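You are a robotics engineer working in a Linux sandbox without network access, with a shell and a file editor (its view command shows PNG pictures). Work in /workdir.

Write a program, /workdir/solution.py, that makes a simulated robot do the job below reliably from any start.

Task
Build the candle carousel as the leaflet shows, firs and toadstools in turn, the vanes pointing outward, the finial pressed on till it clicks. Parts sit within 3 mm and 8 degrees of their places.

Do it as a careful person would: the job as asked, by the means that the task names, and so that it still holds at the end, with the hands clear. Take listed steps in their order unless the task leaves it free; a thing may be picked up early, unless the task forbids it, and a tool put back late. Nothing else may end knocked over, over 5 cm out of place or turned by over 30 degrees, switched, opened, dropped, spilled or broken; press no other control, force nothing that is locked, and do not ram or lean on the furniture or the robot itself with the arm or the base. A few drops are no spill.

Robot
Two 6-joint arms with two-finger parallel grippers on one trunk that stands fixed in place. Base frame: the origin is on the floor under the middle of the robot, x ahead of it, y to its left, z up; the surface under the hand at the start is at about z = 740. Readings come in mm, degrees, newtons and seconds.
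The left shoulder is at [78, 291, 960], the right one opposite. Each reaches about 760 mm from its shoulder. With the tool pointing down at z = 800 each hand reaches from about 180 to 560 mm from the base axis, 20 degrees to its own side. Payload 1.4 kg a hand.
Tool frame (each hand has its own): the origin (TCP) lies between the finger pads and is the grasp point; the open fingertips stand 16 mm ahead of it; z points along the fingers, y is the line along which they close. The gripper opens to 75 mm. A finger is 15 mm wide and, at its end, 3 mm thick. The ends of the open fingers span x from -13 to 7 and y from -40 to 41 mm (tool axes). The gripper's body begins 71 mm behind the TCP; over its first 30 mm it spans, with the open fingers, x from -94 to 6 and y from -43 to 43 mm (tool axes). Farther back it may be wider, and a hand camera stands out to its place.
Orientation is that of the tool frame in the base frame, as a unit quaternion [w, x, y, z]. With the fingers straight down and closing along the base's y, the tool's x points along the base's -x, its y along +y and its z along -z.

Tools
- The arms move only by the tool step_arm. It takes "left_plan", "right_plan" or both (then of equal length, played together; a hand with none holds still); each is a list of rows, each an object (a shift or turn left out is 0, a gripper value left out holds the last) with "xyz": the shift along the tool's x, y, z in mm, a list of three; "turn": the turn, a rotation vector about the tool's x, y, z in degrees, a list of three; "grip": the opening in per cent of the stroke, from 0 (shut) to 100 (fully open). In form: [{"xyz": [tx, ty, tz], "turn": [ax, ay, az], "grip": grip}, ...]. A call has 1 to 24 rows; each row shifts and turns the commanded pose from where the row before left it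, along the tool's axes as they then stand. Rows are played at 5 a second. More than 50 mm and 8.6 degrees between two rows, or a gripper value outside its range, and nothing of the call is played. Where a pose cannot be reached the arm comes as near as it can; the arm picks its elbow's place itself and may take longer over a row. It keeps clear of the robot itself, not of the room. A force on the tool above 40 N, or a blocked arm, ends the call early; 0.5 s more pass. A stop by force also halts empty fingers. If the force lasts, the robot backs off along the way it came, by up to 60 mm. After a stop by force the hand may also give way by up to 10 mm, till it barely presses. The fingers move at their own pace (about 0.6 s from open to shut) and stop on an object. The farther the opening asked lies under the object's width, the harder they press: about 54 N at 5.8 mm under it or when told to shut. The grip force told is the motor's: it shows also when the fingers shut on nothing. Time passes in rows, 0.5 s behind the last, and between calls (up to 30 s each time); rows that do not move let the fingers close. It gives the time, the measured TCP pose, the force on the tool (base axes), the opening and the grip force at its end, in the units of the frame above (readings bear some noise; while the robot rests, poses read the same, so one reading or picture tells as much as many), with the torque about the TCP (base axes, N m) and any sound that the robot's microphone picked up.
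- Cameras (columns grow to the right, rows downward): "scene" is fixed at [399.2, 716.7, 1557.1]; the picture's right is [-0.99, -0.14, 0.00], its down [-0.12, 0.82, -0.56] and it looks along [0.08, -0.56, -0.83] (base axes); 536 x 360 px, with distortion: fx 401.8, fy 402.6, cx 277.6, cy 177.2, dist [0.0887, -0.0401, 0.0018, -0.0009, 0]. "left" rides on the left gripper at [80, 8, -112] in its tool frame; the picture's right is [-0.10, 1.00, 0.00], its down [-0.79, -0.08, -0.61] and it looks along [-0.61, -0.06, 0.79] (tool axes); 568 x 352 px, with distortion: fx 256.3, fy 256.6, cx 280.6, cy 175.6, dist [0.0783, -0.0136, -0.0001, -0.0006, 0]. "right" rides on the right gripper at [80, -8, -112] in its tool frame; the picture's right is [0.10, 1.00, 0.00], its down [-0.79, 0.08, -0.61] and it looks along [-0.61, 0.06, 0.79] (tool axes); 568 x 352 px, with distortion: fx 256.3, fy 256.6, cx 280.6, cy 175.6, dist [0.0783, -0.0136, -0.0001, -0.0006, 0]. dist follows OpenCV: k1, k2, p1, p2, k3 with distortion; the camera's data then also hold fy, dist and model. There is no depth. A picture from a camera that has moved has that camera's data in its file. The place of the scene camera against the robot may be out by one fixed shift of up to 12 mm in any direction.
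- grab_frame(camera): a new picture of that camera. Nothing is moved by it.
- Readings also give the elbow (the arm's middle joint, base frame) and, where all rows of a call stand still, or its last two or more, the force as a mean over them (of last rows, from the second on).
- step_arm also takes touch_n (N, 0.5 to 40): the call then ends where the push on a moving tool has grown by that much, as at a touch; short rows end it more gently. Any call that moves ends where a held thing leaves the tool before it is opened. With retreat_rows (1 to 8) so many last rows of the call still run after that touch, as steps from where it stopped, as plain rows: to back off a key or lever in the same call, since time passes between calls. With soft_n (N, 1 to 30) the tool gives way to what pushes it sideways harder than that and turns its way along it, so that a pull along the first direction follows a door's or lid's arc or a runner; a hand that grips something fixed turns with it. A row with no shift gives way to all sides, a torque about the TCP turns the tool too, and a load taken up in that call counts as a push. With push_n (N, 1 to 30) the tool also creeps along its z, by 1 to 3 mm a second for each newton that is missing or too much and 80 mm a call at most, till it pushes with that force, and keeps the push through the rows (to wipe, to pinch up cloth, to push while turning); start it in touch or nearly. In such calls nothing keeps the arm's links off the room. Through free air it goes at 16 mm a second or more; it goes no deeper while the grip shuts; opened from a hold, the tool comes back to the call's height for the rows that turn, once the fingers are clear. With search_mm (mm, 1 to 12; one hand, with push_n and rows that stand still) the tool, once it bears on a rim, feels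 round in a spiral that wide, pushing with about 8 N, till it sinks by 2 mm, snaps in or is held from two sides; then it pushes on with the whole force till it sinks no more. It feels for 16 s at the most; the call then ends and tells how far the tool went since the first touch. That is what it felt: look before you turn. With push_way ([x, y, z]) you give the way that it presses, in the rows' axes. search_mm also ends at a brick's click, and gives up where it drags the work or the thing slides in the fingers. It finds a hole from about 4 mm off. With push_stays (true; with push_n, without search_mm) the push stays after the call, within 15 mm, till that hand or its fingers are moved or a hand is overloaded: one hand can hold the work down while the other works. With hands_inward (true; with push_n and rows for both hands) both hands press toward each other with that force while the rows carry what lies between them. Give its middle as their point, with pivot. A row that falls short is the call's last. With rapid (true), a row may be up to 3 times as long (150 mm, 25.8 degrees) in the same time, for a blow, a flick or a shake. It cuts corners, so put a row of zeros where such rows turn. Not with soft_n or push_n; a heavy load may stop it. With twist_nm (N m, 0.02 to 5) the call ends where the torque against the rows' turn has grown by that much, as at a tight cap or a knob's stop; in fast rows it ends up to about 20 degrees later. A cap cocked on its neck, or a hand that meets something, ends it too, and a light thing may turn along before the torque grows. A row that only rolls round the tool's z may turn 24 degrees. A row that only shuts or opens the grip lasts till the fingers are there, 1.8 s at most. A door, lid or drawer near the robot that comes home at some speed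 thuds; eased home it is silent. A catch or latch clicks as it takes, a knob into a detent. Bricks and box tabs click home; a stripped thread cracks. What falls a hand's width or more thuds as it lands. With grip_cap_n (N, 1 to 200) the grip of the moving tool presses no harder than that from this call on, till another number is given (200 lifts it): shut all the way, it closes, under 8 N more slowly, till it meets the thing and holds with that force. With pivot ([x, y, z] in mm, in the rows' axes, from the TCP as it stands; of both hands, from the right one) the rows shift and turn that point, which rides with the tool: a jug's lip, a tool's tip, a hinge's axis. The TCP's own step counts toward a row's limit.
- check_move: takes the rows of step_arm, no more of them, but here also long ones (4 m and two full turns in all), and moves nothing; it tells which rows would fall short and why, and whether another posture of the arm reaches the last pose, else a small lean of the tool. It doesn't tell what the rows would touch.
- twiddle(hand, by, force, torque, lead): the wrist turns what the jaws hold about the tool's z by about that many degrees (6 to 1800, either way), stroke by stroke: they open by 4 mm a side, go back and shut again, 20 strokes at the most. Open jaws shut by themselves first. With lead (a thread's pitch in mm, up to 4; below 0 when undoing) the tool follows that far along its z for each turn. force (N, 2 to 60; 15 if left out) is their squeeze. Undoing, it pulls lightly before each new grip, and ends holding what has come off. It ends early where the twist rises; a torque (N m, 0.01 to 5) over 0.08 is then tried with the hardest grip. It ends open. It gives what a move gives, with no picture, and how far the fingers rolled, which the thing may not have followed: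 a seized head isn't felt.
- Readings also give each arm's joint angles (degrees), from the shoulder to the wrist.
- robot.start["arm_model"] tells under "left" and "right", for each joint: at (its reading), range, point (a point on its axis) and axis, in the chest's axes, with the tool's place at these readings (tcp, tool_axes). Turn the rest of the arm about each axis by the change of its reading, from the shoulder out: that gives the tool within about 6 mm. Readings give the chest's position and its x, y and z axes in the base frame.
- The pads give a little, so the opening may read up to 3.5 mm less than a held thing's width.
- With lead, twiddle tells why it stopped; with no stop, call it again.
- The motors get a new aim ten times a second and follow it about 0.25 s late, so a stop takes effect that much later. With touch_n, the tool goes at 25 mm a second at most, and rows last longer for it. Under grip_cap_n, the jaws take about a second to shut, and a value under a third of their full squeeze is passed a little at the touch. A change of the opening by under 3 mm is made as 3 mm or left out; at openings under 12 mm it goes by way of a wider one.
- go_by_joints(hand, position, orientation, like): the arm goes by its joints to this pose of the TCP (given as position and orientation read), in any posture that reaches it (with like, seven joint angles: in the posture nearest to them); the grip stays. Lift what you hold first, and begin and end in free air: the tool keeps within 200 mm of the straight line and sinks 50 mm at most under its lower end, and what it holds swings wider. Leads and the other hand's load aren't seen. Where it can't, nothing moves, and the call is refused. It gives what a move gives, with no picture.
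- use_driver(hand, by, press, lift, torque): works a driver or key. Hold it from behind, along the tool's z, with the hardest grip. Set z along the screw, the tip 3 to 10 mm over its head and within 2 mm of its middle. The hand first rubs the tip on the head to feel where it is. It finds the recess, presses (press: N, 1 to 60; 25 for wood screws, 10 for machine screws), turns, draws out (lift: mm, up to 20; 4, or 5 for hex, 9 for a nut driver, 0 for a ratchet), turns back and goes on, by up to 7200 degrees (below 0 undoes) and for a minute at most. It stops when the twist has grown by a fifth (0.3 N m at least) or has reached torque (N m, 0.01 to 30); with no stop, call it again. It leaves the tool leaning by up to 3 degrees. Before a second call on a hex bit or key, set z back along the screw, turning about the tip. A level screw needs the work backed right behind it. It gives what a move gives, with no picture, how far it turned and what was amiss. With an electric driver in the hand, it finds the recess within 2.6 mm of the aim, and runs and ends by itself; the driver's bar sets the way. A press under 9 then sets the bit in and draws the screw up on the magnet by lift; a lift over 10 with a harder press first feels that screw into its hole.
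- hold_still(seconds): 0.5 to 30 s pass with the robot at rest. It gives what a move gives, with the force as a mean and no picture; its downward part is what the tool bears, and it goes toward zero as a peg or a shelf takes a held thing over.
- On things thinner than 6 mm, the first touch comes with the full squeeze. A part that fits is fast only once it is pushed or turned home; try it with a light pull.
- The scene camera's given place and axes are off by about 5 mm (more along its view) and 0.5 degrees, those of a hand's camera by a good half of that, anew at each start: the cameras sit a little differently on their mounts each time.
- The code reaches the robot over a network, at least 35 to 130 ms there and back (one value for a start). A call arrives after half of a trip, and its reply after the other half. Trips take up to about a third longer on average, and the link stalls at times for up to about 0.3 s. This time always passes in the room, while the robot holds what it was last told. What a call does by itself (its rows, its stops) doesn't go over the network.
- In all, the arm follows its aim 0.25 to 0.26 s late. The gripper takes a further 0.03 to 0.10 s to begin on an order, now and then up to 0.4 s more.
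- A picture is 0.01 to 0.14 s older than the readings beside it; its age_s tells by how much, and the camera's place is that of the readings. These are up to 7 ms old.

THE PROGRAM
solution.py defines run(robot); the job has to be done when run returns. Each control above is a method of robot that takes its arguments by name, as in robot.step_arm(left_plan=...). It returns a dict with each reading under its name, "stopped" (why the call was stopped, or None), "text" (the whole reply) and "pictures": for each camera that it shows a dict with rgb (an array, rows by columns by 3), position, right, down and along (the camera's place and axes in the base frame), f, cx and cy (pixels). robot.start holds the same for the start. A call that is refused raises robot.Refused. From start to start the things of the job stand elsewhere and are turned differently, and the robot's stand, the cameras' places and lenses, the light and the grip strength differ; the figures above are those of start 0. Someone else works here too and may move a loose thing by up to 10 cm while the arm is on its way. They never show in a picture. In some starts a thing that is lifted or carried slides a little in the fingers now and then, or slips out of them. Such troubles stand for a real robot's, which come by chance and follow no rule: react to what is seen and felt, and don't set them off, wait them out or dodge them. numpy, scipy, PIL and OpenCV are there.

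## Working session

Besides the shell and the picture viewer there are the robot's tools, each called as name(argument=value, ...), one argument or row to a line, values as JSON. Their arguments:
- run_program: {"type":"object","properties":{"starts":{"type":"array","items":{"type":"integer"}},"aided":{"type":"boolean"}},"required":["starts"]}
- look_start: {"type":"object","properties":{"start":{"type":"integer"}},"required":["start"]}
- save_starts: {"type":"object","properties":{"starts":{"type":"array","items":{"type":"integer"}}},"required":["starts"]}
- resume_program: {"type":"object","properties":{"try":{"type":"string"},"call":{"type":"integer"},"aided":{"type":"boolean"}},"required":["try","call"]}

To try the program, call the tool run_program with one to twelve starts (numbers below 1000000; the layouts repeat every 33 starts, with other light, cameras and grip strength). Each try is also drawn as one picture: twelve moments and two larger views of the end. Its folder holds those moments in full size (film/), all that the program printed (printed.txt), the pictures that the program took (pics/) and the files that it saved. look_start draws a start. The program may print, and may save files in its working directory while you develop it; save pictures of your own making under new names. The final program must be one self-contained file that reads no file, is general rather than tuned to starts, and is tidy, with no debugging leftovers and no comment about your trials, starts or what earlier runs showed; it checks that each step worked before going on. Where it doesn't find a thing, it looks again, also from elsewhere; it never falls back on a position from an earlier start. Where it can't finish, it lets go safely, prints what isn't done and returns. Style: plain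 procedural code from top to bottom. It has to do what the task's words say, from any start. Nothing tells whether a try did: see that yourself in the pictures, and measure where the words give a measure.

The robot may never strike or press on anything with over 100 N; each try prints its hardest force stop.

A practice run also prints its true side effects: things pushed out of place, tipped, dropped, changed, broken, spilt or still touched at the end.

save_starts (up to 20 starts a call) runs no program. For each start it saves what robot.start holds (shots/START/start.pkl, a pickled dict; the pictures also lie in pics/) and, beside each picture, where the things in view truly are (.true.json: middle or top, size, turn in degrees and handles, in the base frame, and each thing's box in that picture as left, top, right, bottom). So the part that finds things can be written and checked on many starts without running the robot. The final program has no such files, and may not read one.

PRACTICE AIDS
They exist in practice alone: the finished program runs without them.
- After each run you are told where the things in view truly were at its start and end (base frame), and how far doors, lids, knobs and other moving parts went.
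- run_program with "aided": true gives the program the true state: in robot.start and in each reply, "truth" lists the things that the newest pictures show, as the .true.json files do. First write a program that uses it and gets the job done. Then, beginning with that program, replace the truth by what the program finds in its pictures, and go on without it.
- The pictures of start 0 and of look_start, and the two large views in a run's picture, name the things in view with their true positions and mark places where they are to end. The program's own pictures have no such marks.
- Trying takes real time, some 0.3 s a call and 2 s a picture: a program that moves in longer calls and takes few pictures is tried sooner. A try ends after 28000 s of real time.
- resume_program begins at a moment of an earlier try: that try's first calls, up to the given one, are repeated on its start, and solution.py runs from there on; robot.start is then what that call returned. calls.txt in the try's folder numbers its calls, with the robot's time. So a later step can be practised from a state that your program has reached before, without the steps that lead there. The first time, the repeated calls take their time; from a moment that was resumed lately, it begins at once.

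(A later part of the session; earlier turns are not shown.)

```bash
cd /workdir; cat src/j_steps.py; cat harness.py
```

```text
# ---------------------------------------------------------------- taking, passing and setting the parts

def reach_for(job, hand, part, grasp, measure):
    """Brings the open fingers round a part from just before it, and again while they end too far off."""
    aim_off = np.zeros(6)
    for gain in (1, 0.8, 0.6, 0):
        goal = world(part) @ grasp
        path = run_up(hand, goal, -35 * goal[:3, 2], 3) + aim_off
        if not (follow(job, hand, path[:1], 12) and play(job, hand, path)):
            raise Setback(f'the {hand.name} hand was stopped on its way to the {part.kind}')
        measure()
        miss = apply(inv(world(part) @ grasp), tool_pose(hand)[:3, 3])
        DEBUG('reach', miss, quiet=True)  #DEV
        if (abs(miss) < (1.6, 2.2, 1.8)).all():
            break
        aim_off += gain * (joints_for(hand, goal) - hand.q)
    DEBUG('reached', part.kind, gain, miss)  #DEV
    if norm(miss) > 6:
        raise Setback(f'the {hand.name} hand does not get round the {part.kind}')


def close_on(job, hand, part, grasp, width):
    """Shuts the fingers on a part, which then rides with the hand."""
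    set_grip(job, hand, 0)
    pose = inv(tool_pose(hand)) @ world(part)
    part.T, part.parent = frame(-Y * apply(pose @ grasp, (0, 0, 0))) @ pose, hand.tool
    hand.held, hand.width = part, width


def open_and_leave(job, hand, width):
    """Opens the fingers a little and draws them back."""
    set_grip(job, hand, width + RELEASE)
    for distance in (BACK_OFF, 30, 18):
        if glide(job, hand, tool_pose(hand) @ at(0, 0, -distance), 5):
            return


def set_free(hand, parent=None):
    """Notes that the held part stays where it is now."""
    part, pose, hand.held = hand.held, world(hand.held), None
    part.parent = parent
    set_world(part, pose)


def take(job, pick):
    hand, part = pick.hand, pick.part

    def measure(doubt=0.5, widths=(3, 1.5)):
        view = look(job, hand)
        lines = fit_together(job, [view], [], [loose(part, spread(doubt, 2 * doubt), part.shape.middle)], widths)
        return view, agreement(lines)

    rest(job, other(job, hand))
    set_grip(job, hand, pick.width + OPENING)
    travel(job, hand, joints_for(hand, world(part) @ pick.T @ at(0, 0, -BACK_OFF)))
    before = part.T  #DEV
    view, (match, count) = measure(1.2, (7, 5, 3, 1.5))
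    DEBUG('before', part.kind, round(match, 2), count, view.found, offset(before, part.T, part.shape.middle))  #DEV
    if match < 0.33 and count > 15:
        PICTURE('gone', [view], apply(part.T, part.shape.middle), [part])  #DEV
        forget(job, part)
    notice_moves(job, view)
    if part not in job.parts:
        raise Setback(f'the {part.kind} is not where it was')
    reach_for(job, hand, part, pick.T, measure)
    close_on(job, hand, part, pick.T, pick.width)
    if not glide(job, hand, at(0, 0, 35) @ tool_pose(hand), 4):
        raise Setback(f'the {part.kind} does not come up')
    view = look(job, hand)
    check_hold(job, hand, [view])
    PICTURE('took', [view], apply(world(part), part.shape.middle), [part], 90)  #DEV


def hand_over(job, giver, swap):
    taker, part = other(job, giver), giver.held
    rest(job, taker)
    set_grip(job, taker, swap.width + OPENING)
    travel(job, giver, joints_for(giver, swap.tool))
    travel(job, taker, joints_for(taker, world(part) @ swap.T @ at(0, 0, -BACK_OFF)))
    meet_views(job, giver, both_views(job))
    reach_for(job, taker, part, swap.T, lambda: meet_views(job, giver, both_views(job)))
    PICTURE('swap', both_views(job), apply(world(part), part.shape.middle), [part], 70)  #DEV
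    set_grip(job, taker, 0)
    if abs(taker.gap + 1 - swap.width) > 4:
        open_and_leave(job, taker, swap.width + 4)
        raise Setback(f'the {taker.name} hand did not get the {part.kind}')
    close_on(job, taker, part, swap.T, swap.width)
    giver.held = None
    open_and_leave(job, giver, giver.width + 3)
    meet_views(job, taker, both_views(job))
    rest(job, giver)
    taker.fix = np.eye(4)


def lay_down(job, hand):
    """Puts the held part on a free bit of the mat, as nearly at rest as the hand can."""
    rest(job, other(job, hand))
    part, around = hand.held, surroundings(job, hand)
    tools = frame(RANDOM.uniform((-190, -380, 0), (90, 380, 0), (3000, 3))) @ pointing(*RANDOM.uniform((-120, -15), (120, 40), (3000, 2)).T)
    tools[:, 2, 3] += 2 - ground_gap(part.shape, tools @ part.T)
    middles = apply(tools @ part.T, part.shape.middle)
    usable = around[0].tree.query(middles)[0] > min(part.shape.radius, 35) + 20
    costs = middles[:, 2] + np.where(usable, 0, np.inf)
    best = np.argsort(costs)[:150]
    for lift in (0, 6, 15):
        costs[best] = pose_costs(hand, at(0, 0, lift) @ tools[best, None], np.full(len(best), hand.width + RELEASE), around,
                                 40, 0, load_points(hand))[:, 0] + 4 * middles[best, 2]
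        if np.isfinite(costs[best]).any():
            tool = at(0, 0, lift) @ tools[best[costs[best].argmin()]]
            travel(job, hand, joints_for(hand, at(0, 0, 40) @ tool))
            look(job, hand)
            glide(job, hand, tool, 4)
            forget(job, part)
            open_and_leave(job, hand, hand.width + 3)
            return
    raise Setback(f'there is no room to lay the {part.kind} down')


def height_over(goal, part):
    return apply(inv(world(goal)), world(part)[:3, 3])[2]


def line_up(job, hand, goal, height, guides, tremble):
    """Brings the held part to a height right over its goal: it comes down again and again, aiming off by its last miss."""
    part = hand.held
    mouths = block((-68, 0, 68), 0, 0) if part.kind == 'beam' else np.zeros((1, 3))

    def wanted(rise):
        return at(0, 0, rise) @ world(goal) @ inv(part.T)

    path, log = run_up(hand, wanted(height + 3), 9 * UP, tremble), []
    for gain in (1, 0.8, 0.5, 0.4, 0.35, 0.3, 0.3):
        if not (follow(job, hand, path[:1], 12) if norm(path[0] - hand.aim) > 4 else True) or not play(job, hand, path):
            raise Setback(f'the {part.kind} was stopped over its place')
        check_hold(job, hand, both_views(job), guides, (0.7, 1))
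        miss = apply(world(part), mouths) - apply(world(goal), mouths) - height * UP
        log.append(miss[len(miss) // 2].round(1))  #DEV
        if norm(miss[:, :2]).max() < 0.8 and miss[:, 2].mean() < 2.5:
            break
        path += gain * np.nan_to_num(joints_for(hand, wanted(height)) - hand.q)
    DEBUG('line_up', *log)  #DEV


def enter(job, hand, goal, depth, guides, tremble=4.2):
    """Gets the held part's peg into its hole, or its hole onto its peg, which it meets so far above its goal."""
    part = hand.held
    for _ in range(4):
        line_up(job, hand, goal, depth + 2, guides, tremble)
        for push, rows, wiggle in ((height_over(goal, part) - depth + 5, 2, 0), (1, 4, 2.5)):
            sink(job, hand, push, rows, wiggle)
            check_hold(job, hand, both_views(job), guides, (0.7, 1))
            DEBUG('entry', offset(world(goal), world(part))[:3] - depth * UP, hand.force)  #DEV
            if height_over(goal, part) < depth - 1.8:
                return
        glide(job, hand, at(0, 0, 8) @ tool_pose(hand))
        follow_wheels(job, both_views(job), guides)
    raise Setback(f'the {part.kind} does not go into its place')


def thread_beam(job, hand, pose, guides):
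    """Lowers the beam over the spindle's tip to just above the pillars. Returns its goal on their pins."""
    turntable, pillars = seated(job, 'turntable')[0], seated(job, 'pillar')
    enter(job, hand, node(frame(apply(turntable.T, 150 * UP) * (1, 1, 0)) @ pose), SEATS['beam'].depth, guides)
    goal = node(frame(np.mean([apply(pillar.T, 118 * UP) for pillar in pillars], 0) * (1, 1, 0)) @ pose)
    glide(job, hand, at(0, 0, 24) @ goal.T @ inv(hand.held.T), 4)
    return goal


def push_home(job, hand, goal, guides):
    """Pushes the held part down, ever harder, until the pictures show it home or the finial has clicked."""
    part = hand.held
    sink(job, hand, height_over(goal, part) + 2, 8, 1.8)
    easy = hand.aim
    for force in PUSHES[part.kind]:
        press(job, hand, easy + strain_for(hand.q, force))
        check_hold(job, hand, both_views(job), guides, (0.7, 1))
        DEBUG('pushed', force, offset(world(goal), world(part)), hand.force, job.clicked, hand.q.round())  #DEV
        height, astray = height_over(goal, part), norm(offset(world(goal), world(part))[:2]) > 3
        if astray or (job.clicked if part.kind == 'finial' else height < 1.3):
            break
    press(job, hand, easy)
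    return job.clicked or not astray and height < 2.2


def is_home(part):
    """Whether a seated part is on its seat."""
    pose = inv(part.seat.T) @ part.T
    turned = norm(turn_vector(pose)) if part.kind in ('vane', 'beam') else angle(pose[:3, 2], UP)
    return norm(apply(pose, SEATS[part.kind].depth * UP / 2) - SEATS[part.kind].depth * UP / 2) < 2.5 and turned < 7.5


def unseat(job, part):
    for rider in riders(job, part):
        forget(job, rider)
    part.T, part.parent, part.seat, part.steady = world(part), None, None, False


def examine(job, part, views):
    """Checks in the views that a part which was let go sits on its seat. If not, it counts as loose again."""
    guides = [part.parent] if part.parent else []
    follow_wheels(job, views, [part, *guides])
    others = [body for body in with_riders(job, guides) if body is not part]
    match, count = agreement(fit_together(job, views, others, [loose(part, spread(1.5, 3))], (5, 3, 2, 1.2)), part)
    DEBUG('left', part.kind, round(match, 2), count, offset(part.seat.T, part.T), [offset(np.eye(4), g.T) for g in guides])  #DEV
    PICTURE('left', views, apply(world(part), SEATS[part.kind].depth * UP), [part, *guides])  #DEV
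    if part.kind == 'finial' and job.clicked:
        return
    if match < SEEN and count > 15:
        forget(job, part)
        raise Setback(f'the {part.kind} is not on its seat')
    if not is_home(part):
        unseat(job, part)
        raise Setback(f'the {part.kind} does not sit right')
    part.steady = part.kind in ('pillar', 'candle', 'beam')


def set_on(job, hand, seating):
    """Sets the held part on a seat, with the other hand's camera watching, and lets go of it."""
    part, seat, helper = hand.held, seating.seat, other(job, hand)
    guides = seated(job, *GUIDES.get(part.kind, []))
    set_world(seat, seating.T)
    rest(job, helper)
    travel(job, hand, joints_for(hand, at(0, 0, seat.depth + 22) @ seating.T @ inv(part.T)))
    mouth = apply(seating.T, (0, 0, 0)) + (seat.depth + 8) * UP
    view = watch(job, helper, mouth, mouth + np.r_[ring(5, 4, -5), ring(5, 4, 20)], seat.depth + 25)
    if view is None:
        raise Setback(f'the {helper.name} camera cannot see the place of the {part.kind}')
    views = [look(job, hand), view]
    check_hold(job, hand, views)
    follow_wheels(job, views, guides)
    check_hold(job, hand, views, guides)
    PICTURE('over', views, mouth, [part, *guides])  #DEV
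    again = plan_seating(job, hand, [seat])
    if again.cost == np.inf or norm(offset(seating.T, world(seat))[:3]) > 12:
        raise Setback(f'the {part.kind} has slid, or its seat has turned away')
    goal, depth, job.clicked = seat, seat.depth, False
    if part.kind == 'beam':
        goal, depth = thread_beam(job, hand, seating.T, guides), 12.1
    elif part.kind == 'hub':
        goal = node(frame(apply(guides[0].T, 150 * UP) * (1, 1, 0)) @ seating.T)
    try:
        enter(job, hand, goal, depth, guides, 3 if part.kind == 'beam' else 4.2)
        if not push_home(job, hand, goal, guides):
            raise Setback(f'the {part.kind} does not go home')
    except Setback:
        if hand.held:
            glide(job, hand, at(0, 0, seat.depth + 15 - height_over(goal, part)) @ tool_pose(hand), 4)
        raise
    play(job, hand, [hand.q])
    set_free(hand, seat.parent)
    part.seat = seat
    open_and_leave(job, hand, hand.width)
    examine(job, part, both_views(job))


def turn_wheel(job, wheel, degrees):
    """Turns the turntable or the hub by its axle."""
    grasps, strokes = AXLES[wheel.kind], []
    path = wheel.T @ spin(np.linspace(0, degrees, 5))
    for hand in job.hands:
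        tools = path[:, None, None] @ ROUND @ grasps.T[:, None]
        q = joints_for(hand, tools)
        usable = (joint_room(q).min(0) > 3) & (abs(np.diff(q, axis=0)).max((0, 3)) < 40)
        tools[0][~usable] = np.nan
        costs = pose_costs(hand, tools[0], grasps.width + OPENING, surroundings(job, hand, [wheel], partner=()), 0)
        fixed = surroundings(job, hand, with_riders(job, [wheel]), partner=())
        for k, j in zip(*np.nonzero(np.isfinite(costs))):
            leaving = joints_for(hand, tools[-1, k, j] @ at(0, 0, -BACK_OFF))
            if joint_room(leaving) > 0:
                spare = room(fixed, *body_points(hand, np.r_[q[1:, k, j], [leaving]], grasps.width[k] + OPENING, None, 3))
                cost = costs[k, j] + grasps.cost[k] + tightness(spare.min()) + strain(hand, q[-1, k, j])
                strokes.append(Bag(cost=cost, hand=hand, T=ROUND[j] @ grasps.T[k], width=grasps.width[k]))
    stroke = min(strokes, key=lambda stroke: stroke.cost, default=None)
    if stroke is None or stroke.cost == np.inf:
        raise Setback(f'there is no way to turn the {wheel.kind}')
    hand, axle = stroke.hand, node(frame(wheel.T[:3, 3]) @ tilt(wheel.T[:3, 2], UP) @ frame(R=wheel.T[:3, :3]), kind=wheel.kind)
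    DEBUG('turn', wheel.kind, degrees, hand.name, round(stroke.cost), stroke.T[:3, 3], angle(stroke.T[:3, 2], -UP))  #DEV
    rest(job, other(job, hand))
    set_grip(job, hand, stroke.width + OPENING)
    travel(job, hand, joints_for(hand, axle.T @ stroke.T @ at(0, 0, -BACK_OFF)))
    look(job, hand)
    reach_for(job, hand, axle, stroke.T, lambda: look(job, hand))
    set_grip(job, hand, 0)
    grip = inv(axle.T) @ tool_pose(hand)
    rows = joints_for(hand, axle.T @ spin(np.linspace(0, degrees, int(abs(degrees) / 3) + 2)[1:]) @ grip)
    play(job, hand, shaken(rows, 1, 1) + hand.aim - hand.q)
    wheel.T = wheel.T @ spin(turn_vector(inv(axle.T) @ tool_pose(hand) @ inv(grip))[2])
    play(job, hand, [hand.q])
    open_and_leave(job, hand, stroke.width + 3)
    inspect_wheel(job, hand, wheel)


def inspect_wheel(job, hand, wheel):
    """Finds how a wheel stands, from above."""
    target = apply(wheel.T, MARKS[wheel.kind].point)
    poses = view_poses(hand, target, (220, 260, 300))
    cost = angle(poses.ways, -UP) + 0.2 * poses.distance + 20 * poses.across
    view = go_and_look(job, hand, poses, cost, target + ring(30, 6, 8), with_riders(job, [wheel]))
    if view is not None:
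        find_spin(job, [view], wheel)
        fit_together(job, [view], with_riders(job, [wheel]))
        PICTURE('wheel', [view], target, with_riders(job, [wheel]), 90)  #DEV
"""Development harness: logs, debug pictures and checkpoints round lib.run."""
import sys,os,time,pickle,collections,traceback,re,resource,glob
os.environ['OMP_NUM_THREADS']=os.environ['OPENBLAS_NUM_THREADS']='1'
from dev import *
cv2.setNumThreads(1)
S=Bag(n=0,pic=0,t0=time.time(),views=collections.deque(maxlen=4),log=None,job=None,stop=None,texts=None)
def odd(r): return [l for l in r['text'].split('\n') if l.strip() and not l.startswith(('time_s','left_','right_','chest','left joints','right joints'))]
class Count:
    def __init__(s,robot): s.robot=robot; s.start=robot.start; s.Refused=robot.Refused
    def __getattr__(s,name):
        def call(**kw):
            S.n+=1; r=getattr(s.robot,name)(**kw)
            if name!='grab_frame':
                print(S.n,name,*[(k,len(v)) for k,v in kw.items() if 'plan' in k],r['time_s'],r['left_finger_gap'],r['right_finger_gap'],r['left_force'],r['right_force'],odd(r),file=S.texts,flush=True)
                if not r['stopped'] and odd(r): debug('text',odd(r))
            return r
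        return call
def fmt(a):
    s=np.array2string(a,precision=1,suppress_small=True,separator=' ',max_line_width=300) if isinstance(a,np.ndarray) else str(a)
    return re.sub(r'\[ ','[',re.sub(r' +',' ',re.sub(r'np\.(float|int)\d+|array|np\.','',s)))
def debug(*a,quiet=False):
    print('.' if quiet else '',S.n,*map(fmt,a),file=S.log,flush=True)
    if a[0]=='SETBACK': dump(f'sb{S.n:04d}.pkl',views=[Bag(**{**vars(v),'image':None,'likeness':None,'ridges':None}) for v in S.views])
FIXED=dict(SHAPES,kit=KIT,stand=STAND,palm=PALM,f1=FINGERS[1],f2=FINGERS[-1]); IDS={id(v):k for k,v in FIXED.items()}
class Pick(pickle.Pickler):
    def persistent_id(s,o): return IDS.get(id(o))
class Unpick(pickle.Unpickler):
    def persistent_load(s,k): return FIXED[k]
def dump(f,**more):
    job=S.job; r=job.robot; job.robot=None; Pick(open(f,'wb')).dump((job,S.n,more)); job.robot=r
def picture(tag,views,target,bodies,r=50):
    ims=[crop(v,target,r,300,[S.job.kit,*bodies],scene(S.job)) for v in views]+[crop(v,target,r,300) for v in views]
    show(ims,len(ims),1,f'dbg{S.n:04d}_{tag}.png')
class Done(BaseException): pass
def checkpoint(job):
    S.job=job; dump(f'ck{S.n:04d}.pkl')
    debug('--',f'{time.time()-S.t0:.0f}s cpu{time.process_time():.0f} {resource.getrusage(0).ru_maxrss>>10}MB',sum(p.seat is not None for p in job.parts),'seated')
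    if S.stop and S.stop(job): raise Done
def restore(f):
    job,n,more=Unpick(open(f,'rb')).load(); job.kit.shape=KIT
    for p in job.parts: p.shape=SHAPES[p.kind]
    for v in more.get('views',[]): v.image=cv2.GaussianBlur(v.rgb.astype(np.float32),(0,0),0.6); v.likeness=colour_maps(v)
    return job,n,more
def hooks(log):
    S.log=log; lib.DEBUG,lib.PICTURE,lib.CHECKPOINT,lib.odd,lib.describe=debug,picture,checkpoint,odd,describe
def main(robot,stop=None,resume=None,before=None):
    hooks(open('log.txt','w')); S.texts=open('texts.txt','w'); S.stop=stop; R=Count(robot); old=lib.look
    def look_(job,hand):
        v=old(job,hand); S.views.append(v); return v
    lib.look=look_
    try:
        if robot.start['time_s']>0:
            job,S.n,_=restore(resume); job.robot=R; S.job=job; record(job,robot.start) if 'left_position' in robot.start else None
            if before: before(job)
            lib.build(job); lib.finish(job)
        elif before:
            job=S.job=new_job(R); before(job); lib.build(job); lib.finish(job)
        else: lib.run(R)
    except Done: debug('stopped early')
    except Exception: debug('CRASH',traceback.format_exc()); dump('crash.pkl',views=[Bag(**{**vars(v),'image':None,'likeness':None,'ridges':None}) for v in S.views])
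    debug('END',f'{time.time()-S.t0:.0f}s')
def pic_of(d,n):
    G=[int(l.split()[0]) for l in open(d+'/calls.txt') if 'grab_frame' in l]
    F=sorted([f for f in glob.glob(d+'/pics/*.json') if not os.path.basename(f).startswith('000') and 'true' not in f],key=lambda f:int(os.path.basename(f).split('_')[0]))
    f=[F[G.index(n)-len(G)]]
    p=json.load(open(f[0])); p['rgb']=cv2.imread(f[0][:-4]+'png')[...,::-1].copy(); return f[0].split('_')[-1][:-5],p
def views_at(run,calls,ck=None):
    """The job of the last checkpoint before the calls, with the hands where the pictures of these calls were taken."""
    d=rundir(run); cks=sorted(glob.glob(d+'/ck*.pkl')); f=f'{d}/{ck}' if ck else [c for c in cks if int(c[-8:-4])<=calls[0]][-1]
    job,_,_=restore(f); S.job=job; gaps={}
    for l in open(d+'/texts.txt'):
        if int(l.split()[0])<calls[0]: gaps=re.findall(r'([\d.]+) ([\d.]+) \[',l)[0]
    pics=[pic_of(d,n) for n in calls]
    for name,p in pics:
        h=job.hands[name=='right']
        cam=frame(p['position'],Rotation.from_matrix(np.transpose([p['right'],p['down'],p['along']])).as_matrix())
        st=pickle.load(open('/workdir/shots/0/start.pkl','rb')); m=new_hand(st,name,h.side).mount
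        h.q=h.aim=solve_joints(inv(h.foot)@cam@inv(m))
    for h,g in zip(job.hands,gaps):
        h.gap=float(g); h.tool=node(tool_pose(h))
        if h.held: h.held.parent=h.tool
    V=[]
    for name,p in pics:
        job.robot=Bag(grab_frame=lambda camera:dict(pictures={camera:p})); V.append(look(job,job.hands[name=='right']))
    return job,V
```

```bash
cd /workdir; cat src/g_find.py; cat dev.py | head -80
```

```text
# ---------------------------------------------------------------- finding the parts
# Each kind has a mark: a patch of colour with its area in mm2, the point on the part that it stands for, and how far
# that point may be from the patch's middle. The rests are the part's own directions that are up as it stands or lies.

def mark(material, areas, point, slack, *rests):
    return Bag(material=material, areas=areas, point=np.array(point, float), slack=slack, rests=unit([UP, *rests]))


MARKS = dict(turntable=mark(BRIGHT, (1200, 8500), (0, 0, 33.8), 14, UP, (5, 0, 9), (5, 0, 9), (9, 0, -4)),
             beam=mark(RED, (500, 5000), (0, 0, 4.5), 24, UP, UP, (0, 5, 8), Y),
             hub=mark(RED, (150, 1500), (0, 0, 18), 22, UP, (5, 0, 9), (5, 0, 9), (6, 0, -8)),
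             candle=mark(RED, (100, 1200), (0, 0, 32), 5, X),
             toadstool=mark(RED, (100, 750), (0, 0, 32.5), 3, (4, 0, 1), (1, 0, -1)),
             fir=mark(GREEN, (100, 1000), (0, 0, 31), 3, (5, 0, -1), (3, 0, 1)),
             finial=mark(GOLD, (120, 600), (0, 0, BALL), 3),
             vane=mark(RED, (8, 190), apply(BLADE, (56, 0, 0)), 2, (8, -95, 31), (8, -95, 31), (15, -99, 0),
                       (-7, -45, 89), (-25, -60, 76), (-10, 41, -91), (8, 94, -33), (15, 99, 0)),
             pillar=mark(WOOD, (300, 2600), (0, 0, 60), 12, X))
HOMES = dict(candle=CANDLE_RACK, pillar=PILLAR_RACK)
SURE, LIKELY = 0.58, 0.44
FLIPPED_VANE, FLIPPED_BEAM = BLADE @ spin(180, X) @ inv(BLADE), at(0, 0, 9) @ spin(180, X)


def on_table(points):
    """Whether points are where a part may be."""
    return ((points > (-290, -560, TABLE_Z - 6)) & (points < (220, 560, 130))).all(-1)


def blobs(job, view, key):
    """The rays to the patches in a view that may be a mark, and the patches' solid angles."""
    mask = (view.likeness[key.material] > 110) & ~mask_of(view, view.blockers[:3] + job.parts, 5)
    count, labels, stats, middles = cv2.connectedComponentsWithStats(np.uint8(mask))
    vivid = np.bincount(labels[view.likeness[key.material] > 200], minlength=count) > 1
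    ways = rays(view, np.nan_to_num(middles))
    sizes = stats[:, 4] * (ways @ world(view.camera)[:3, 2]) ** 3 / view.focal.prod()
    reach = (eye(view)[2] - 25) / np.maximum(-ways[:, 2], 0.01)
    keep = (on_table(eye(view) + reach[:, None] * ways) & vivid & (reach < 700)
            & (sizes * reach ** 2 > 0.7 * key.areas[0]) & (sizes * reach ** 2 < 2 * key.areas[1]))
    return ways[keep], sizes[keep]


def anchors(job, views, key):
    """Places where rays to a mark's colour meet, those that the most views agree on first."""
    found = [blobs(job, view, key) for view in views]
    ways, sizes = (np.concatenate(column) for column in zip(*found))
    owner = np.repeat(np.arange(len(views)), [len(size) for _, size in found])
    eyes = np.array([eye(view) for view in views])[owner]
    i, j = np.nonzero((owner[:, None] < owner) & (ways @ ways.T < np.cos(np.radians(7))))
    across = np.cross(ways[i], ways[j])
    reach = (np.cross(eyes[j] - eyes[i], ways[j]) * across).sum(1) / (across ** 2).sum(1)
    points = eyes[i] + reach[:, None] * ways[i]
    points = points[on_table(points) & (abs(((eyes[j] - eyes[i]) * unit(across)).sum(1)) < 1.5 * key.slack + 1)]
    reach = points @ ways.T - (eyes * ways).sum(1)
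    misses = norm(points[:, None] - eyes - reach[..., None] * ways)
    fitting = (reach > 30) & (sizes * reach ** 2 > key.areas[0]) & (sizes * reach ** 2 < key.areas[1])
    votes = fitting * np.maximum(0, 1 - (misses / (2 * key.slack + 1.5)) ** 2)
    places = []
    while len(points) and len(places) < 40 and votes.sum(1).max() > 1.2:
        best = votes.sum(1).argmax()
        flats = votes[best, :, None, None] * (np.eye(3) - ways[:, :, None] * ways[:, None])
        place = np.linalg.solve(flats.sum(0), np.einsum('nij,nj->i', flats, eyes))
        witnesses = len(views_of(job, views, place, len(views)))
        if witnesses > 1 and on_table(place) and job.leaflet.query(place)[0] > 12:
            places.append((votes[best].sum() / (witnesses + 3), place))
        votes *= np.where(votes[best] > 0, 0.6, 1) * (norm(points - points[best]) > 1.2 * key.slack + 8)[:, None]
    return [place for _, place in sorted(places, key=lambda entry: -entry[0])]


def ridge_maps(view):
    """For eight directions, how near each pixel is to a picture edge that faces that way, from 0 to 255."""
    if view.ridges is None:
        grey = view.image.mean(2, keepdims=True)
        mixed = np.concatenate([grey, np.sqrt(3) * (view.image - grey)], 2) / np.float32(1)
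        dx, dy = (cv2.Sobel(mixed.astype(np.float32), -1, k, 1 - k, scale=1 / 8) for k in (1, 0))
        xx, xy, yy = (dx * dx).sum(2), (dx * dy).sum(2), (dy * dy).sum(2)
        contrast = (xx + yy) / (0.06 * grey[..., 0] + 3) ** 2
        facing = np.arctan2(2 * xy, xx - yy)
        maps = [contrast / (1 + contrast) * ramp(np.cos(facing - k * np.pi / 4), 0.3, 0.85) for k in range(8)]
        view.ridges = np.array([cv2.GaussianBlur(cv2.dilate(np.uint8(255 * m), None), (0, 0), 1) for m in maps])
    return view.ridges


def explained(job, view):
    """The pixels of a view that show a gripper or an edge of a known thing."""
    mask = np.zeros(view.rgb.shape[:2], np.uint8)
    for body in scene(job):
        u, v = contour(view, body, [body], 1).uv.round().astype(int).T
        mask[v, u] = 1
    return (cv2.dilate(mask, np.ones((5, 5), np.uint8)) > 0) | mask_of(view, view.blockers)


def rate(views, body, poses, count):
    """A quick score for many poses of a shape, from about so many of its edge samples in each view."""
    total, weight = np.zeros(len(poses)), np.full(len(poses), 1e-6)
    for view in views:
        ridges, to_camera = ridge_maps(view), inv(world(view.camera)) @ poses
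        edges = body.edges[RANDOM.permutation(len(body.edges))]
        eyes = inv(to_camera)[:, :3, 3]

        def showing(rows, origins):
            left, right = (origins @ n.T > (n * rows[:, :3]).sum(1) for n in (rows[:, 6:9], rows[:, 9:12]))
            return left, right, (left != right) | (left & (rows[:, 14] > 0))

        edges = edges[:int(count / showing(edges, eyes[:8])[2].mean())]
        left, right, shows = showing(edges, eyes)
        pose, row = np.nonzero(shows)
        R = to_camera[pose, :3, :3]
        points = np.einsum('nij,nj->ni', R, edges[row, :3]) + to_camera[pose, :3, 3]
        uv = project(view, points)
        tangent = np.einsum('nij,nj->ni', R, edges[row, 3:6])
        tangent = tangent[:, :2] - tangent[:, 2:] * points[:, :2] / points[:, 2:]
        normal = unit(tangent)[:, ::-1] * (-1, 1)
        (u, v), (ul, vl), (ur, vr) = (np.clip(uv + k * normal + 0.5, 0, view.size - 1).astype(int).T for k in (0, -2, 2))
        colour = np.minimum(view.likeness[np.where(left[pose, row], edges[row, 12], ANY).astype(int), vl, ul],
                            view.likeness[np.where(right[pose, row], edges[row, 13], ANY).astype(int), vr, ur]) / 255
        ridge = ridges[np.round(np.arctan2(normal[:, 1], normal[:, 0]) * 8 / np.pi).astype(int) % 8, v, u] / 255
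        length, seen = norm(tangent) * edges[row, 15], in_picture(view, uv) & ~view.covered[v, u]
        total += np.bincount(pose, length * np.where(seen, (0.2 + 0.8 * colour) * (0.3 + 0.7 * ridge), 0.3), len(poses))
        weight += np.bincount(pose, length, len(poses))
    return total / weight


def ground_gap(body, poses):
    """How high above the mat or the table a shape's lowest point is."""
    points = apply(poses, body.corners[::1 + len(body.corners) // 60])
    return (points[..., 2] - floor_height(points)).min(-1)


def likely_poses(views, kind, place, slack):
    """The best few poses of a kind with its mark near a place or, with more slack than the mark's, its middle."""
    key, body = MARKS[kind], SHAPES[kind]
    count = 20000 if slack > key.slack and kind == 'vane' else 6000 if kind == 'vane' or slack > 10 else 1200
    ups = key.rests[RANDOM.integers(len(key.rests), size=count)]
    wobble = RANDOM.normal(size=(count, 3)) * RANDOM.choice([1, 1, 8, 8, 25], (count, 1)) * (kind != 'finial')
    poses = (frame(place + RANDOM.normal(size=(count, 3)) * slack * (0.6 if slack > 10 else 0.4))
             @ spin(RANDOM.uniform(0, 360, count)) @ turn(wobble) @ tilt(ups, UP)
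             @ frame(-(body.middle if slack > key.slack else key.point)))
    if slack > 10:
        poses[:, 2, 3] -= ground_gap(body, poses)
    return narrowed(views, kind, poses, slack, grounded=True)


def narrowed(views, kind, poses, slack, grounded):
    """The best few distinct ones of many poses of a kind, by a search that narrows round by round."""
    key, body = MARKS[kind], SHAPES[kind]
    for keep, samples, size in ((150, 20, 1), (60, 40, 0.6), (30, 70, 0.35), (30, 120, 0)):
        gaps = ground_gap(body, poses)
        poses, gaps = poses[gaps > -6], gaps[gaps > -6]
        if not len(poses):
            return []
        scores = rate(views, body, poses, samples) - 0.04 * grounded * ramp(abs(gaps), 2, 8)
        poses = poses[np.argsort(-scores)[:keep]]
        if size:
            steps = RANDOM.normal(size=(9, len(poses), 6)) * size * np.repeat([1 + slack / 8, 6 * (kind != 'finial')], 3)
            poses = np.r_[poses, nudged(poses, steps, key.point).reshape(-1, 4, 4)]
    distinct = []
    for pose in poses:
        if all(difference(kind, pose, known) > 7 for known in distinct):
            distinct.append(pose)
    return distinct[:3]


def difference(kind, a, b):
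    """How far apart two poses of a part are, in mm, leaving out turns that don't change its form."""
    points = dict(vane=[(0, 0, 0), (70, 0, 20)], beam=[(-80, 0, 4.5), (80, 0, 4.5)], finial=[(0, 0, BALL)])
    points = np.array(points.get(kind, [(0, 0, 0), 2 * SHAPES[kind].middle * UP]), float)
    return min(norm(apply(a, points) - apply(b, points[::way])).max() for way in ((1, -1) if kind == 'beam' else (1,)))


def views_of(job, views, place, most, own=None):
    """The nearest views that have a place in sight."""
    def sees(view):
        seen = apply(inv(world(view.camera)), place + ring(10, 4, 6))
        bodies = [*view.blockers, *[body for body in scene(job) if body is not own]]
        return (seen[:, 2].min() > 30 and in_picture(view, project(view, seen)).all()
                and in_sight(eye(view), place + ring(10, 4, 6), bodies).sum() > 1)

    return sorted(filter(sees, views), key=lambda view: norm(eye(view) - place))[:most]


def new_part(kind, T):
    return node(T, shape=SHAPES[kind], kind=kind, steady=False, seat=None, hole_seen=False)


def refine(job, part, views, doubt, widths):
    """Fits a part to views. Returns how well it matches them, leaving out the worst view of every three."""
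    bodies = [body for body in scene(job) if body is not part] + [part]
    lines = fit([(view, part) for view in views], [loose(part, doubt, MARKS[part.kind].point)], bodies, widths)[0]
    return agreement(sorted(lines, key=lambda line: line.match.mean())[len(lines) // 3:])[0]


def levelled(kind, pose):
    """The nearest upright pose of a part, with its mark in the same place."""
    way = unit(np.cross(pose[:3, 2], UP))
    return nudged(pose, np.r_[0, 0, 0, way * angle(pose[:3, 2], UP)], MARKS[kind].point)


def is_possible(job, part):
    """Whether a part is on the table, and inside other things by no more than its peg."""
    points = apply(part.T, part.shape.skin[::1 + len(part.shape.skin) // 200])
    inside = (points[:, 2] < floor_height(points) - 2) | (job.leaflet.query(points)[0] < 12)
    for body in scene(job):
        local, planes = apply(inv(world(body)), points), body.shape.planes
        inside |= (planes[..., :3] @ local.T + planes[..., 3:]).max(1).min(0) < 0.5
    return inside.mean() < (0.3 if part.kind in HOMES else 0.15) and on_table(apply(part.T, part.shape.middle))


def best_at(job, views, kind, place, slack):
    """The part of a kind that best explains the views of a place, or None."""
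    views, best = views_of(job, views, place, 6), None
    poses = likely_poses(views[:5], kind, place, slack) if len(views) > 1 else []
    for pose in poses + [pose @ FLIPPED_VANE for pose in poses[:2] if kind == 'vane']:
        part = new_part(kind, pose)
        part.match = refine(job, part, views, spread(4, 0.01 if kind == 'finial' else 8), (4, 2.5, 1.5))
        if (best is None or part.match > best.match) and is_possible(job, part):
            best = part
    if best is None:
        return None
    if kind == 'beam' and best.T[2, 2] < 0:
        best.T = best.T @ FLIPPED_BEAM
    if angle(best.T[:3, 2], UP) < 22:
        upright = new_part(kind, levelled(kind, best.T))
        upright.match = refine(job, upright, views, spread(3, (0.1, 0.1, 3)), (2.5, 1.5))
        lies_flat = kind == 'beam' and upright.match > SURE and abs(ground_gap(upright.shape, upright.T)) < 1.5
        best = upright if lies_flat or upright.match > best.match - 0.025 else best
    return best


def ground_map(job, views, points, value):
    """The mean of a value that the views' pixels have at points, where no known thing is in the way."""
    total, weight = np.zeros(points.shape[:2]), np.full(points.shape[:2], 0.5)
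    for view in views:
        seen = apply(inv(world(view.camera)), points)
        uv = project(view, seen)
        free = np.float32(~mask_of(view, view.blockers + scene(job), 5) & ~view.covered)
        trust = sample(free, uv) * in_picture(view, uv) * (seen[..., 2] > 30) / (1 + (norm(seen) / 500) ** 8)
        total, weight = total + trust * sample(np.float32(value(view)), uv), weight + trust
    return total / weight


def ground_points(xs, ys, height):
    points = np.dstack([*np.meshgrid(xs, ys), np.zeros((len(ys), len(xs)))])
    return points + (floor_height(points) + height)[..., None] * UP


def leftovers(job, views):
    """The places where the views show edges that no known thing explains, the plainest first."""
    points = ground_points(np.arange(-260, 220, 4), np.arange(-520, 521, 4), 8)
    score = ground_map(job, views, points, lambda view: ramp(1.0 * ridge_maps(view).max(0), 50, 150))
    clear = job.leaflet.query(points)[0] > 20
    score, places = cv2.GaussianBlur(score * clear * on_table(points), (0, 0), 2.5), []
    while len(places) < 16 and score.max() > 0.1:
        places.append(points.reshape(-1, 3)[score.argmax()])
        score[norm(points - places[-1]) < 45] = 0
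    return places


def find_leaflet(job, views):
    """Finds the foot of the leaflet, where the bare table ends, and puts its leaning face on that."""
    points = ground_points(np.arange(135, 360, 3), np.arange(-390, 391, 10), 0)
    pale = ground_map(job, views, points, lambda view: view.likeness[PALE] / 255) > 0.4
    feet = points[np.arange(len(points)), pale.argmax(1)][pale.any(1)]
    if len(feet) > 10:
        pairs = feet[RANDOM.integers(len(feet), size=(200, 2))]
        ways = unit(pairs[:, 1] - pairs[:, 0] + 1e-3 * Y)
        on_line = norm(np.cross(feet - pairs[:, :1], ways[:, None])) < 5
        feet, back = feet[on_line[on_line.sum(1).argmax()]], np.cross(ways[on_line.sum(1).argmax()], UP)
        ends = feet.mean(0) + np.outer((-1, 1), unit(feet[-1] - feet[0])) * max(210, 420 - norm(feet[-1] - feet[0]) / 2)
        job.leaflet = leaflet_on(ends, back * np.sign(back[0]))
        job.feet = feet  #DEV


def is_taken(job, place):
    return any(gap_to(body.shape, apply(inv(world(body)), place[None])) < 1 for body in scene(job))


def missing(job, kind):
    return COUNTS[kind] - sum(part.kind == kind for part in job.parts)


def accept(job, part):
    """Adds a part that was found, unless all of its kind are known or its place is taken."""
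    taken = [p for p in job.parts if p.kind == part.kind and difference(p.kind, world(p), part.T) < 16]
    if missing(job, part.kind) and not taken and is_possible(job, part):
        job.parts.append(part)


def search_places(job, views, kind, places, slack):
    """Adds the parts of a kind that the views plainly show near the places. Returns those that they may show."""
    doubtful = []
    for place in places:
        if missing(job, kind) and (slack > 10 or not is_taken(job, place)):
            part = best_at(job, views, kind, place, slack)
            FOUND(kind, place, part)  #DEV
            if part is not None and part.match > SURE:
                accept(job, part)
            elif part is not None and part.match > LIKELY:
                doubtful.append(part)
    return doubtful


def find_parts(job, views):
    """Finds the parts that aren't known yet: on seats, in racks, by their marks, and last by any edges left over.

    Returns the finds that it is less sure of, the best first.
    """
    find_seated(job, views)
    for kind, homes in HOMES.items():
        for home in homes[:len(homes) * bool(missing(job, kind))]:
            part = new_part(kind, home)
            near = views_of(job, views, apply(home, MARKS[kind].point), 6)
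            part.match = refine(job, part, near, spread(1.5, 1), (3, 1.5))
            if part.match > LIKELY and not is_taken(job, apply(part.T, MARKS[kind].point)):
                job.parts.append(part)
    doubtful = []
    for by_mark in (True, False):
        for kind in ('candle', 'toadstool', 'fir', 'finial', 'vane', 'turntable', 'hub', 'beam', 'pillar'):
            if missing(job, kind):
                for view in views:
                    view.covered = explained(job, view)
                places = anchors(job, views, MARKS[kind])[:14] if by_mark else leftovers(job, views)
                doubtful += search_places(job, views, kind, places, MARKS[kind].slack if by_mark else 30)
    return sorted(doubtful, key=lambda part: -part.match)


def search(job):
    """Looks for the parts that aren't known: round the place where one was lost, or else all over the table."""
    if job.last_seen is not None:
        place, job.last_seen = job.last_seen * (1, 1, 0), None
        hand = job.hands[int(place[1] < job.stand.T[1, 3])]
        rest(job, other(job, hand))
        views = [look_at(job, hand, place, swing, (300, 340, 380)) for swing in (-70, -25, 25, 70)]
        views = [view for view in views if view is not None and view.found]
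        if len(views) > 1:
            find_parts(job, views)
        return
    views = []
    for hand in job.hands:
        if other(job, hand).sightings:
            rest(job, other(job, hand))
        views += [] if hand.sightings else find_kit(job, hand)
        views += survey(job, hand, 25 * bool(job.surveys))
    for view in views:
        view.covered = explained(job, view)
    if not job.surveys:
        find_leaflet(job, views)
    job.surveys += 1
    for part in find_parts(job, views):
        accept(job, part)
    DEBUG('survey', len(views), [k for k in COUNTS if missing(job, k)], [(p.kind, round(p.match, 2)) for p in job.parts if p.match < .58])  #DEV
"""Development helpers: recording, replaying, drawing."""
import pickle,glob,os,time,sys,json
import lib
from lib import *
from mont import mont
np.set_printoptions(precision=2,suppress=True,linewidth=170)
class Rec:
    """Wraps a robot (or replays a record first) and logs all calls."""
    def __init__(s,robot=None,replay=None,upto=None,out='rec.pkl'):
        s.robot=robot; s.log=[]; s.old=[]; s.t=0
        if replay:
            R=load(replay); s.start=R[0]; s.old=R[1:][:upto]
        else: s.start=robot.start
        s.f=open(out,'wb') if robot else None
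        if s.f: pickle.dump(s.start,s.f)
        s.Refused=robot.Refused if robot else type('Refused',(Exception,),{})
    def __getattr__(s,name):
        def call(**kw):
            n=len(s.log)
            if n<len(s.old):
                nm,k,r=s.old[n]
                if nm!=name: raise EOFError(f'replay diverged at {n}: {nm} vs {name}')
            elif s.robot is None: raise EOFError('end of record')
            else:
                t=time.time()
                try: r=getattr(s.robot,name)(**kw)
                except s.Refused as e: r=('refused',str(e))
                s.t+=time.time()-t
            s.log.append((name,kw,r))
            if s.f: pickle.dump(s.log[-1],s.f); s.f.flush()
            if isinstance(r,tuple): raise s.Refused(r[1])
            return r
        return call
def rundir(x):
    if isinstance(x,str) and os.path.isdir(x): return x
    D=sorted(glob.glob('/workdir/runs/*_start*'),key=lambda s:int(os.path.basename(s).split('_')[0]))
    return D[x] if x<0 else [d for d in D if int(os.path.basename(d).split('_')[0])==x][0]
def load(x=-1):
    R=[]
    with open(rundir(x)+'/rec.pkl','rb') as f:
        while True:
            try: R.append(pickle.load(f))
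            except (EOFError,pickle.UnpicklingError): return R
def draw(v,bodies,scene=None,s=2,col=(0,255,255),img=None,flip=True):
    im=cv2.resize(cv2.cvtColor(v.rgb,cv2.COLOR_RGB2BGR),None,fx=s,fy=s,interpolation=cv2.INTER_CUBIC) if img is None else img
    for b in bodies:
        c=contour(v,b,bodies if scene is None else scene,3/s)
        for p in np.round((c.uv+.5)*s-.5).astype(int): im[p[1],p[0]]=col
    return im[::-1,::-1].copy() if flip else im
def crop(v,p,r=40,size=300,bodies=(),scene=None,gain=1):
    s=size/(2*r); c=pixels(v,np.array(p,float))
    M=np.array([[-s,0,size/2+s*c[0]],[0,-s,size/2+s*c[1]]])
    im=cv2.warpAffine(cv2.cvtColor(v.rgb,cv2.COLOR_RGB2BGR),M,(size,size),flags=cv2.INTER_CUBIC); im=np.uint8(np.clip(im*float(gain),0,255))
    for b in bodies:
        for q in np.round(np.c_[contour(v,b,bodies if scene is None else scene,1).uv,np.ones(len(contour(v,b,bodies if scene is None else scene,1).uv))]@M.T).astype(int):
            if (q>=0).all() and (q<size).all(): im[q[1],q[0]]=(0,255,255)
    return im
def show(ims,cols=3,s=1,out='/workdir/v/a.png'): mont(ims,out,cols,s)
def replay_survey(x):
    R=Rec(replay=rundir(x)); job=new_job(R); V=[]
    for name,kw,r in R.old:
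        if name=='step_arm': record(job,r)
        elif name=='grab_frame':
            job.robot=Bag(grab_frame=lambda camera:r); v=look(job,job.hands[kw['camera']=='right']); v.truth=r.get('truth'); V.append(v)
    return job,V
KINDS={'spindle turntable':'turntable','fir figure':'fir','toadstool figure':'toadstool','turned pillar':'pillar','top beam':'beam','small candle':'candle','fan hub':'hub','fan vane':'vane','glitter finial':'finial'}
def kit_true(truth):
    c=sorted([t['centre'] for t in truth if t['name']=='small candle'],key=lambda c:c[1]); c=np.array(c); d=c[-1]-c[0]
    return frame((*c.mean(0)[:2],749))@spin(np.degrees(np.arctan2(-d[0],d[1])))@at(163.3,0)
def truth_parts(truth,K=None):
    K=kit_true(truth) if K is None else K; P=[]
    for t in truth:
        k=KINDS[t['name']]; sh=SHAPES[k]
        P.append(node(inv(K)@frame(t['centre'])@spin(t['yaw'])@frame(-sh.middle),shape=sh,kind=k,steady=False,tilt=t['tilt'],views=[]))
    return P
def layout_truth(s):
    T={}
    for c in ['scene','left','right']:
        for t in json.load(open(f'/workdir/shots/{s%33}/pics/000_{c}.true.json'))['things']: T[(t['name'],tuple(t['centre']))]=t
    return list(T.values())
```

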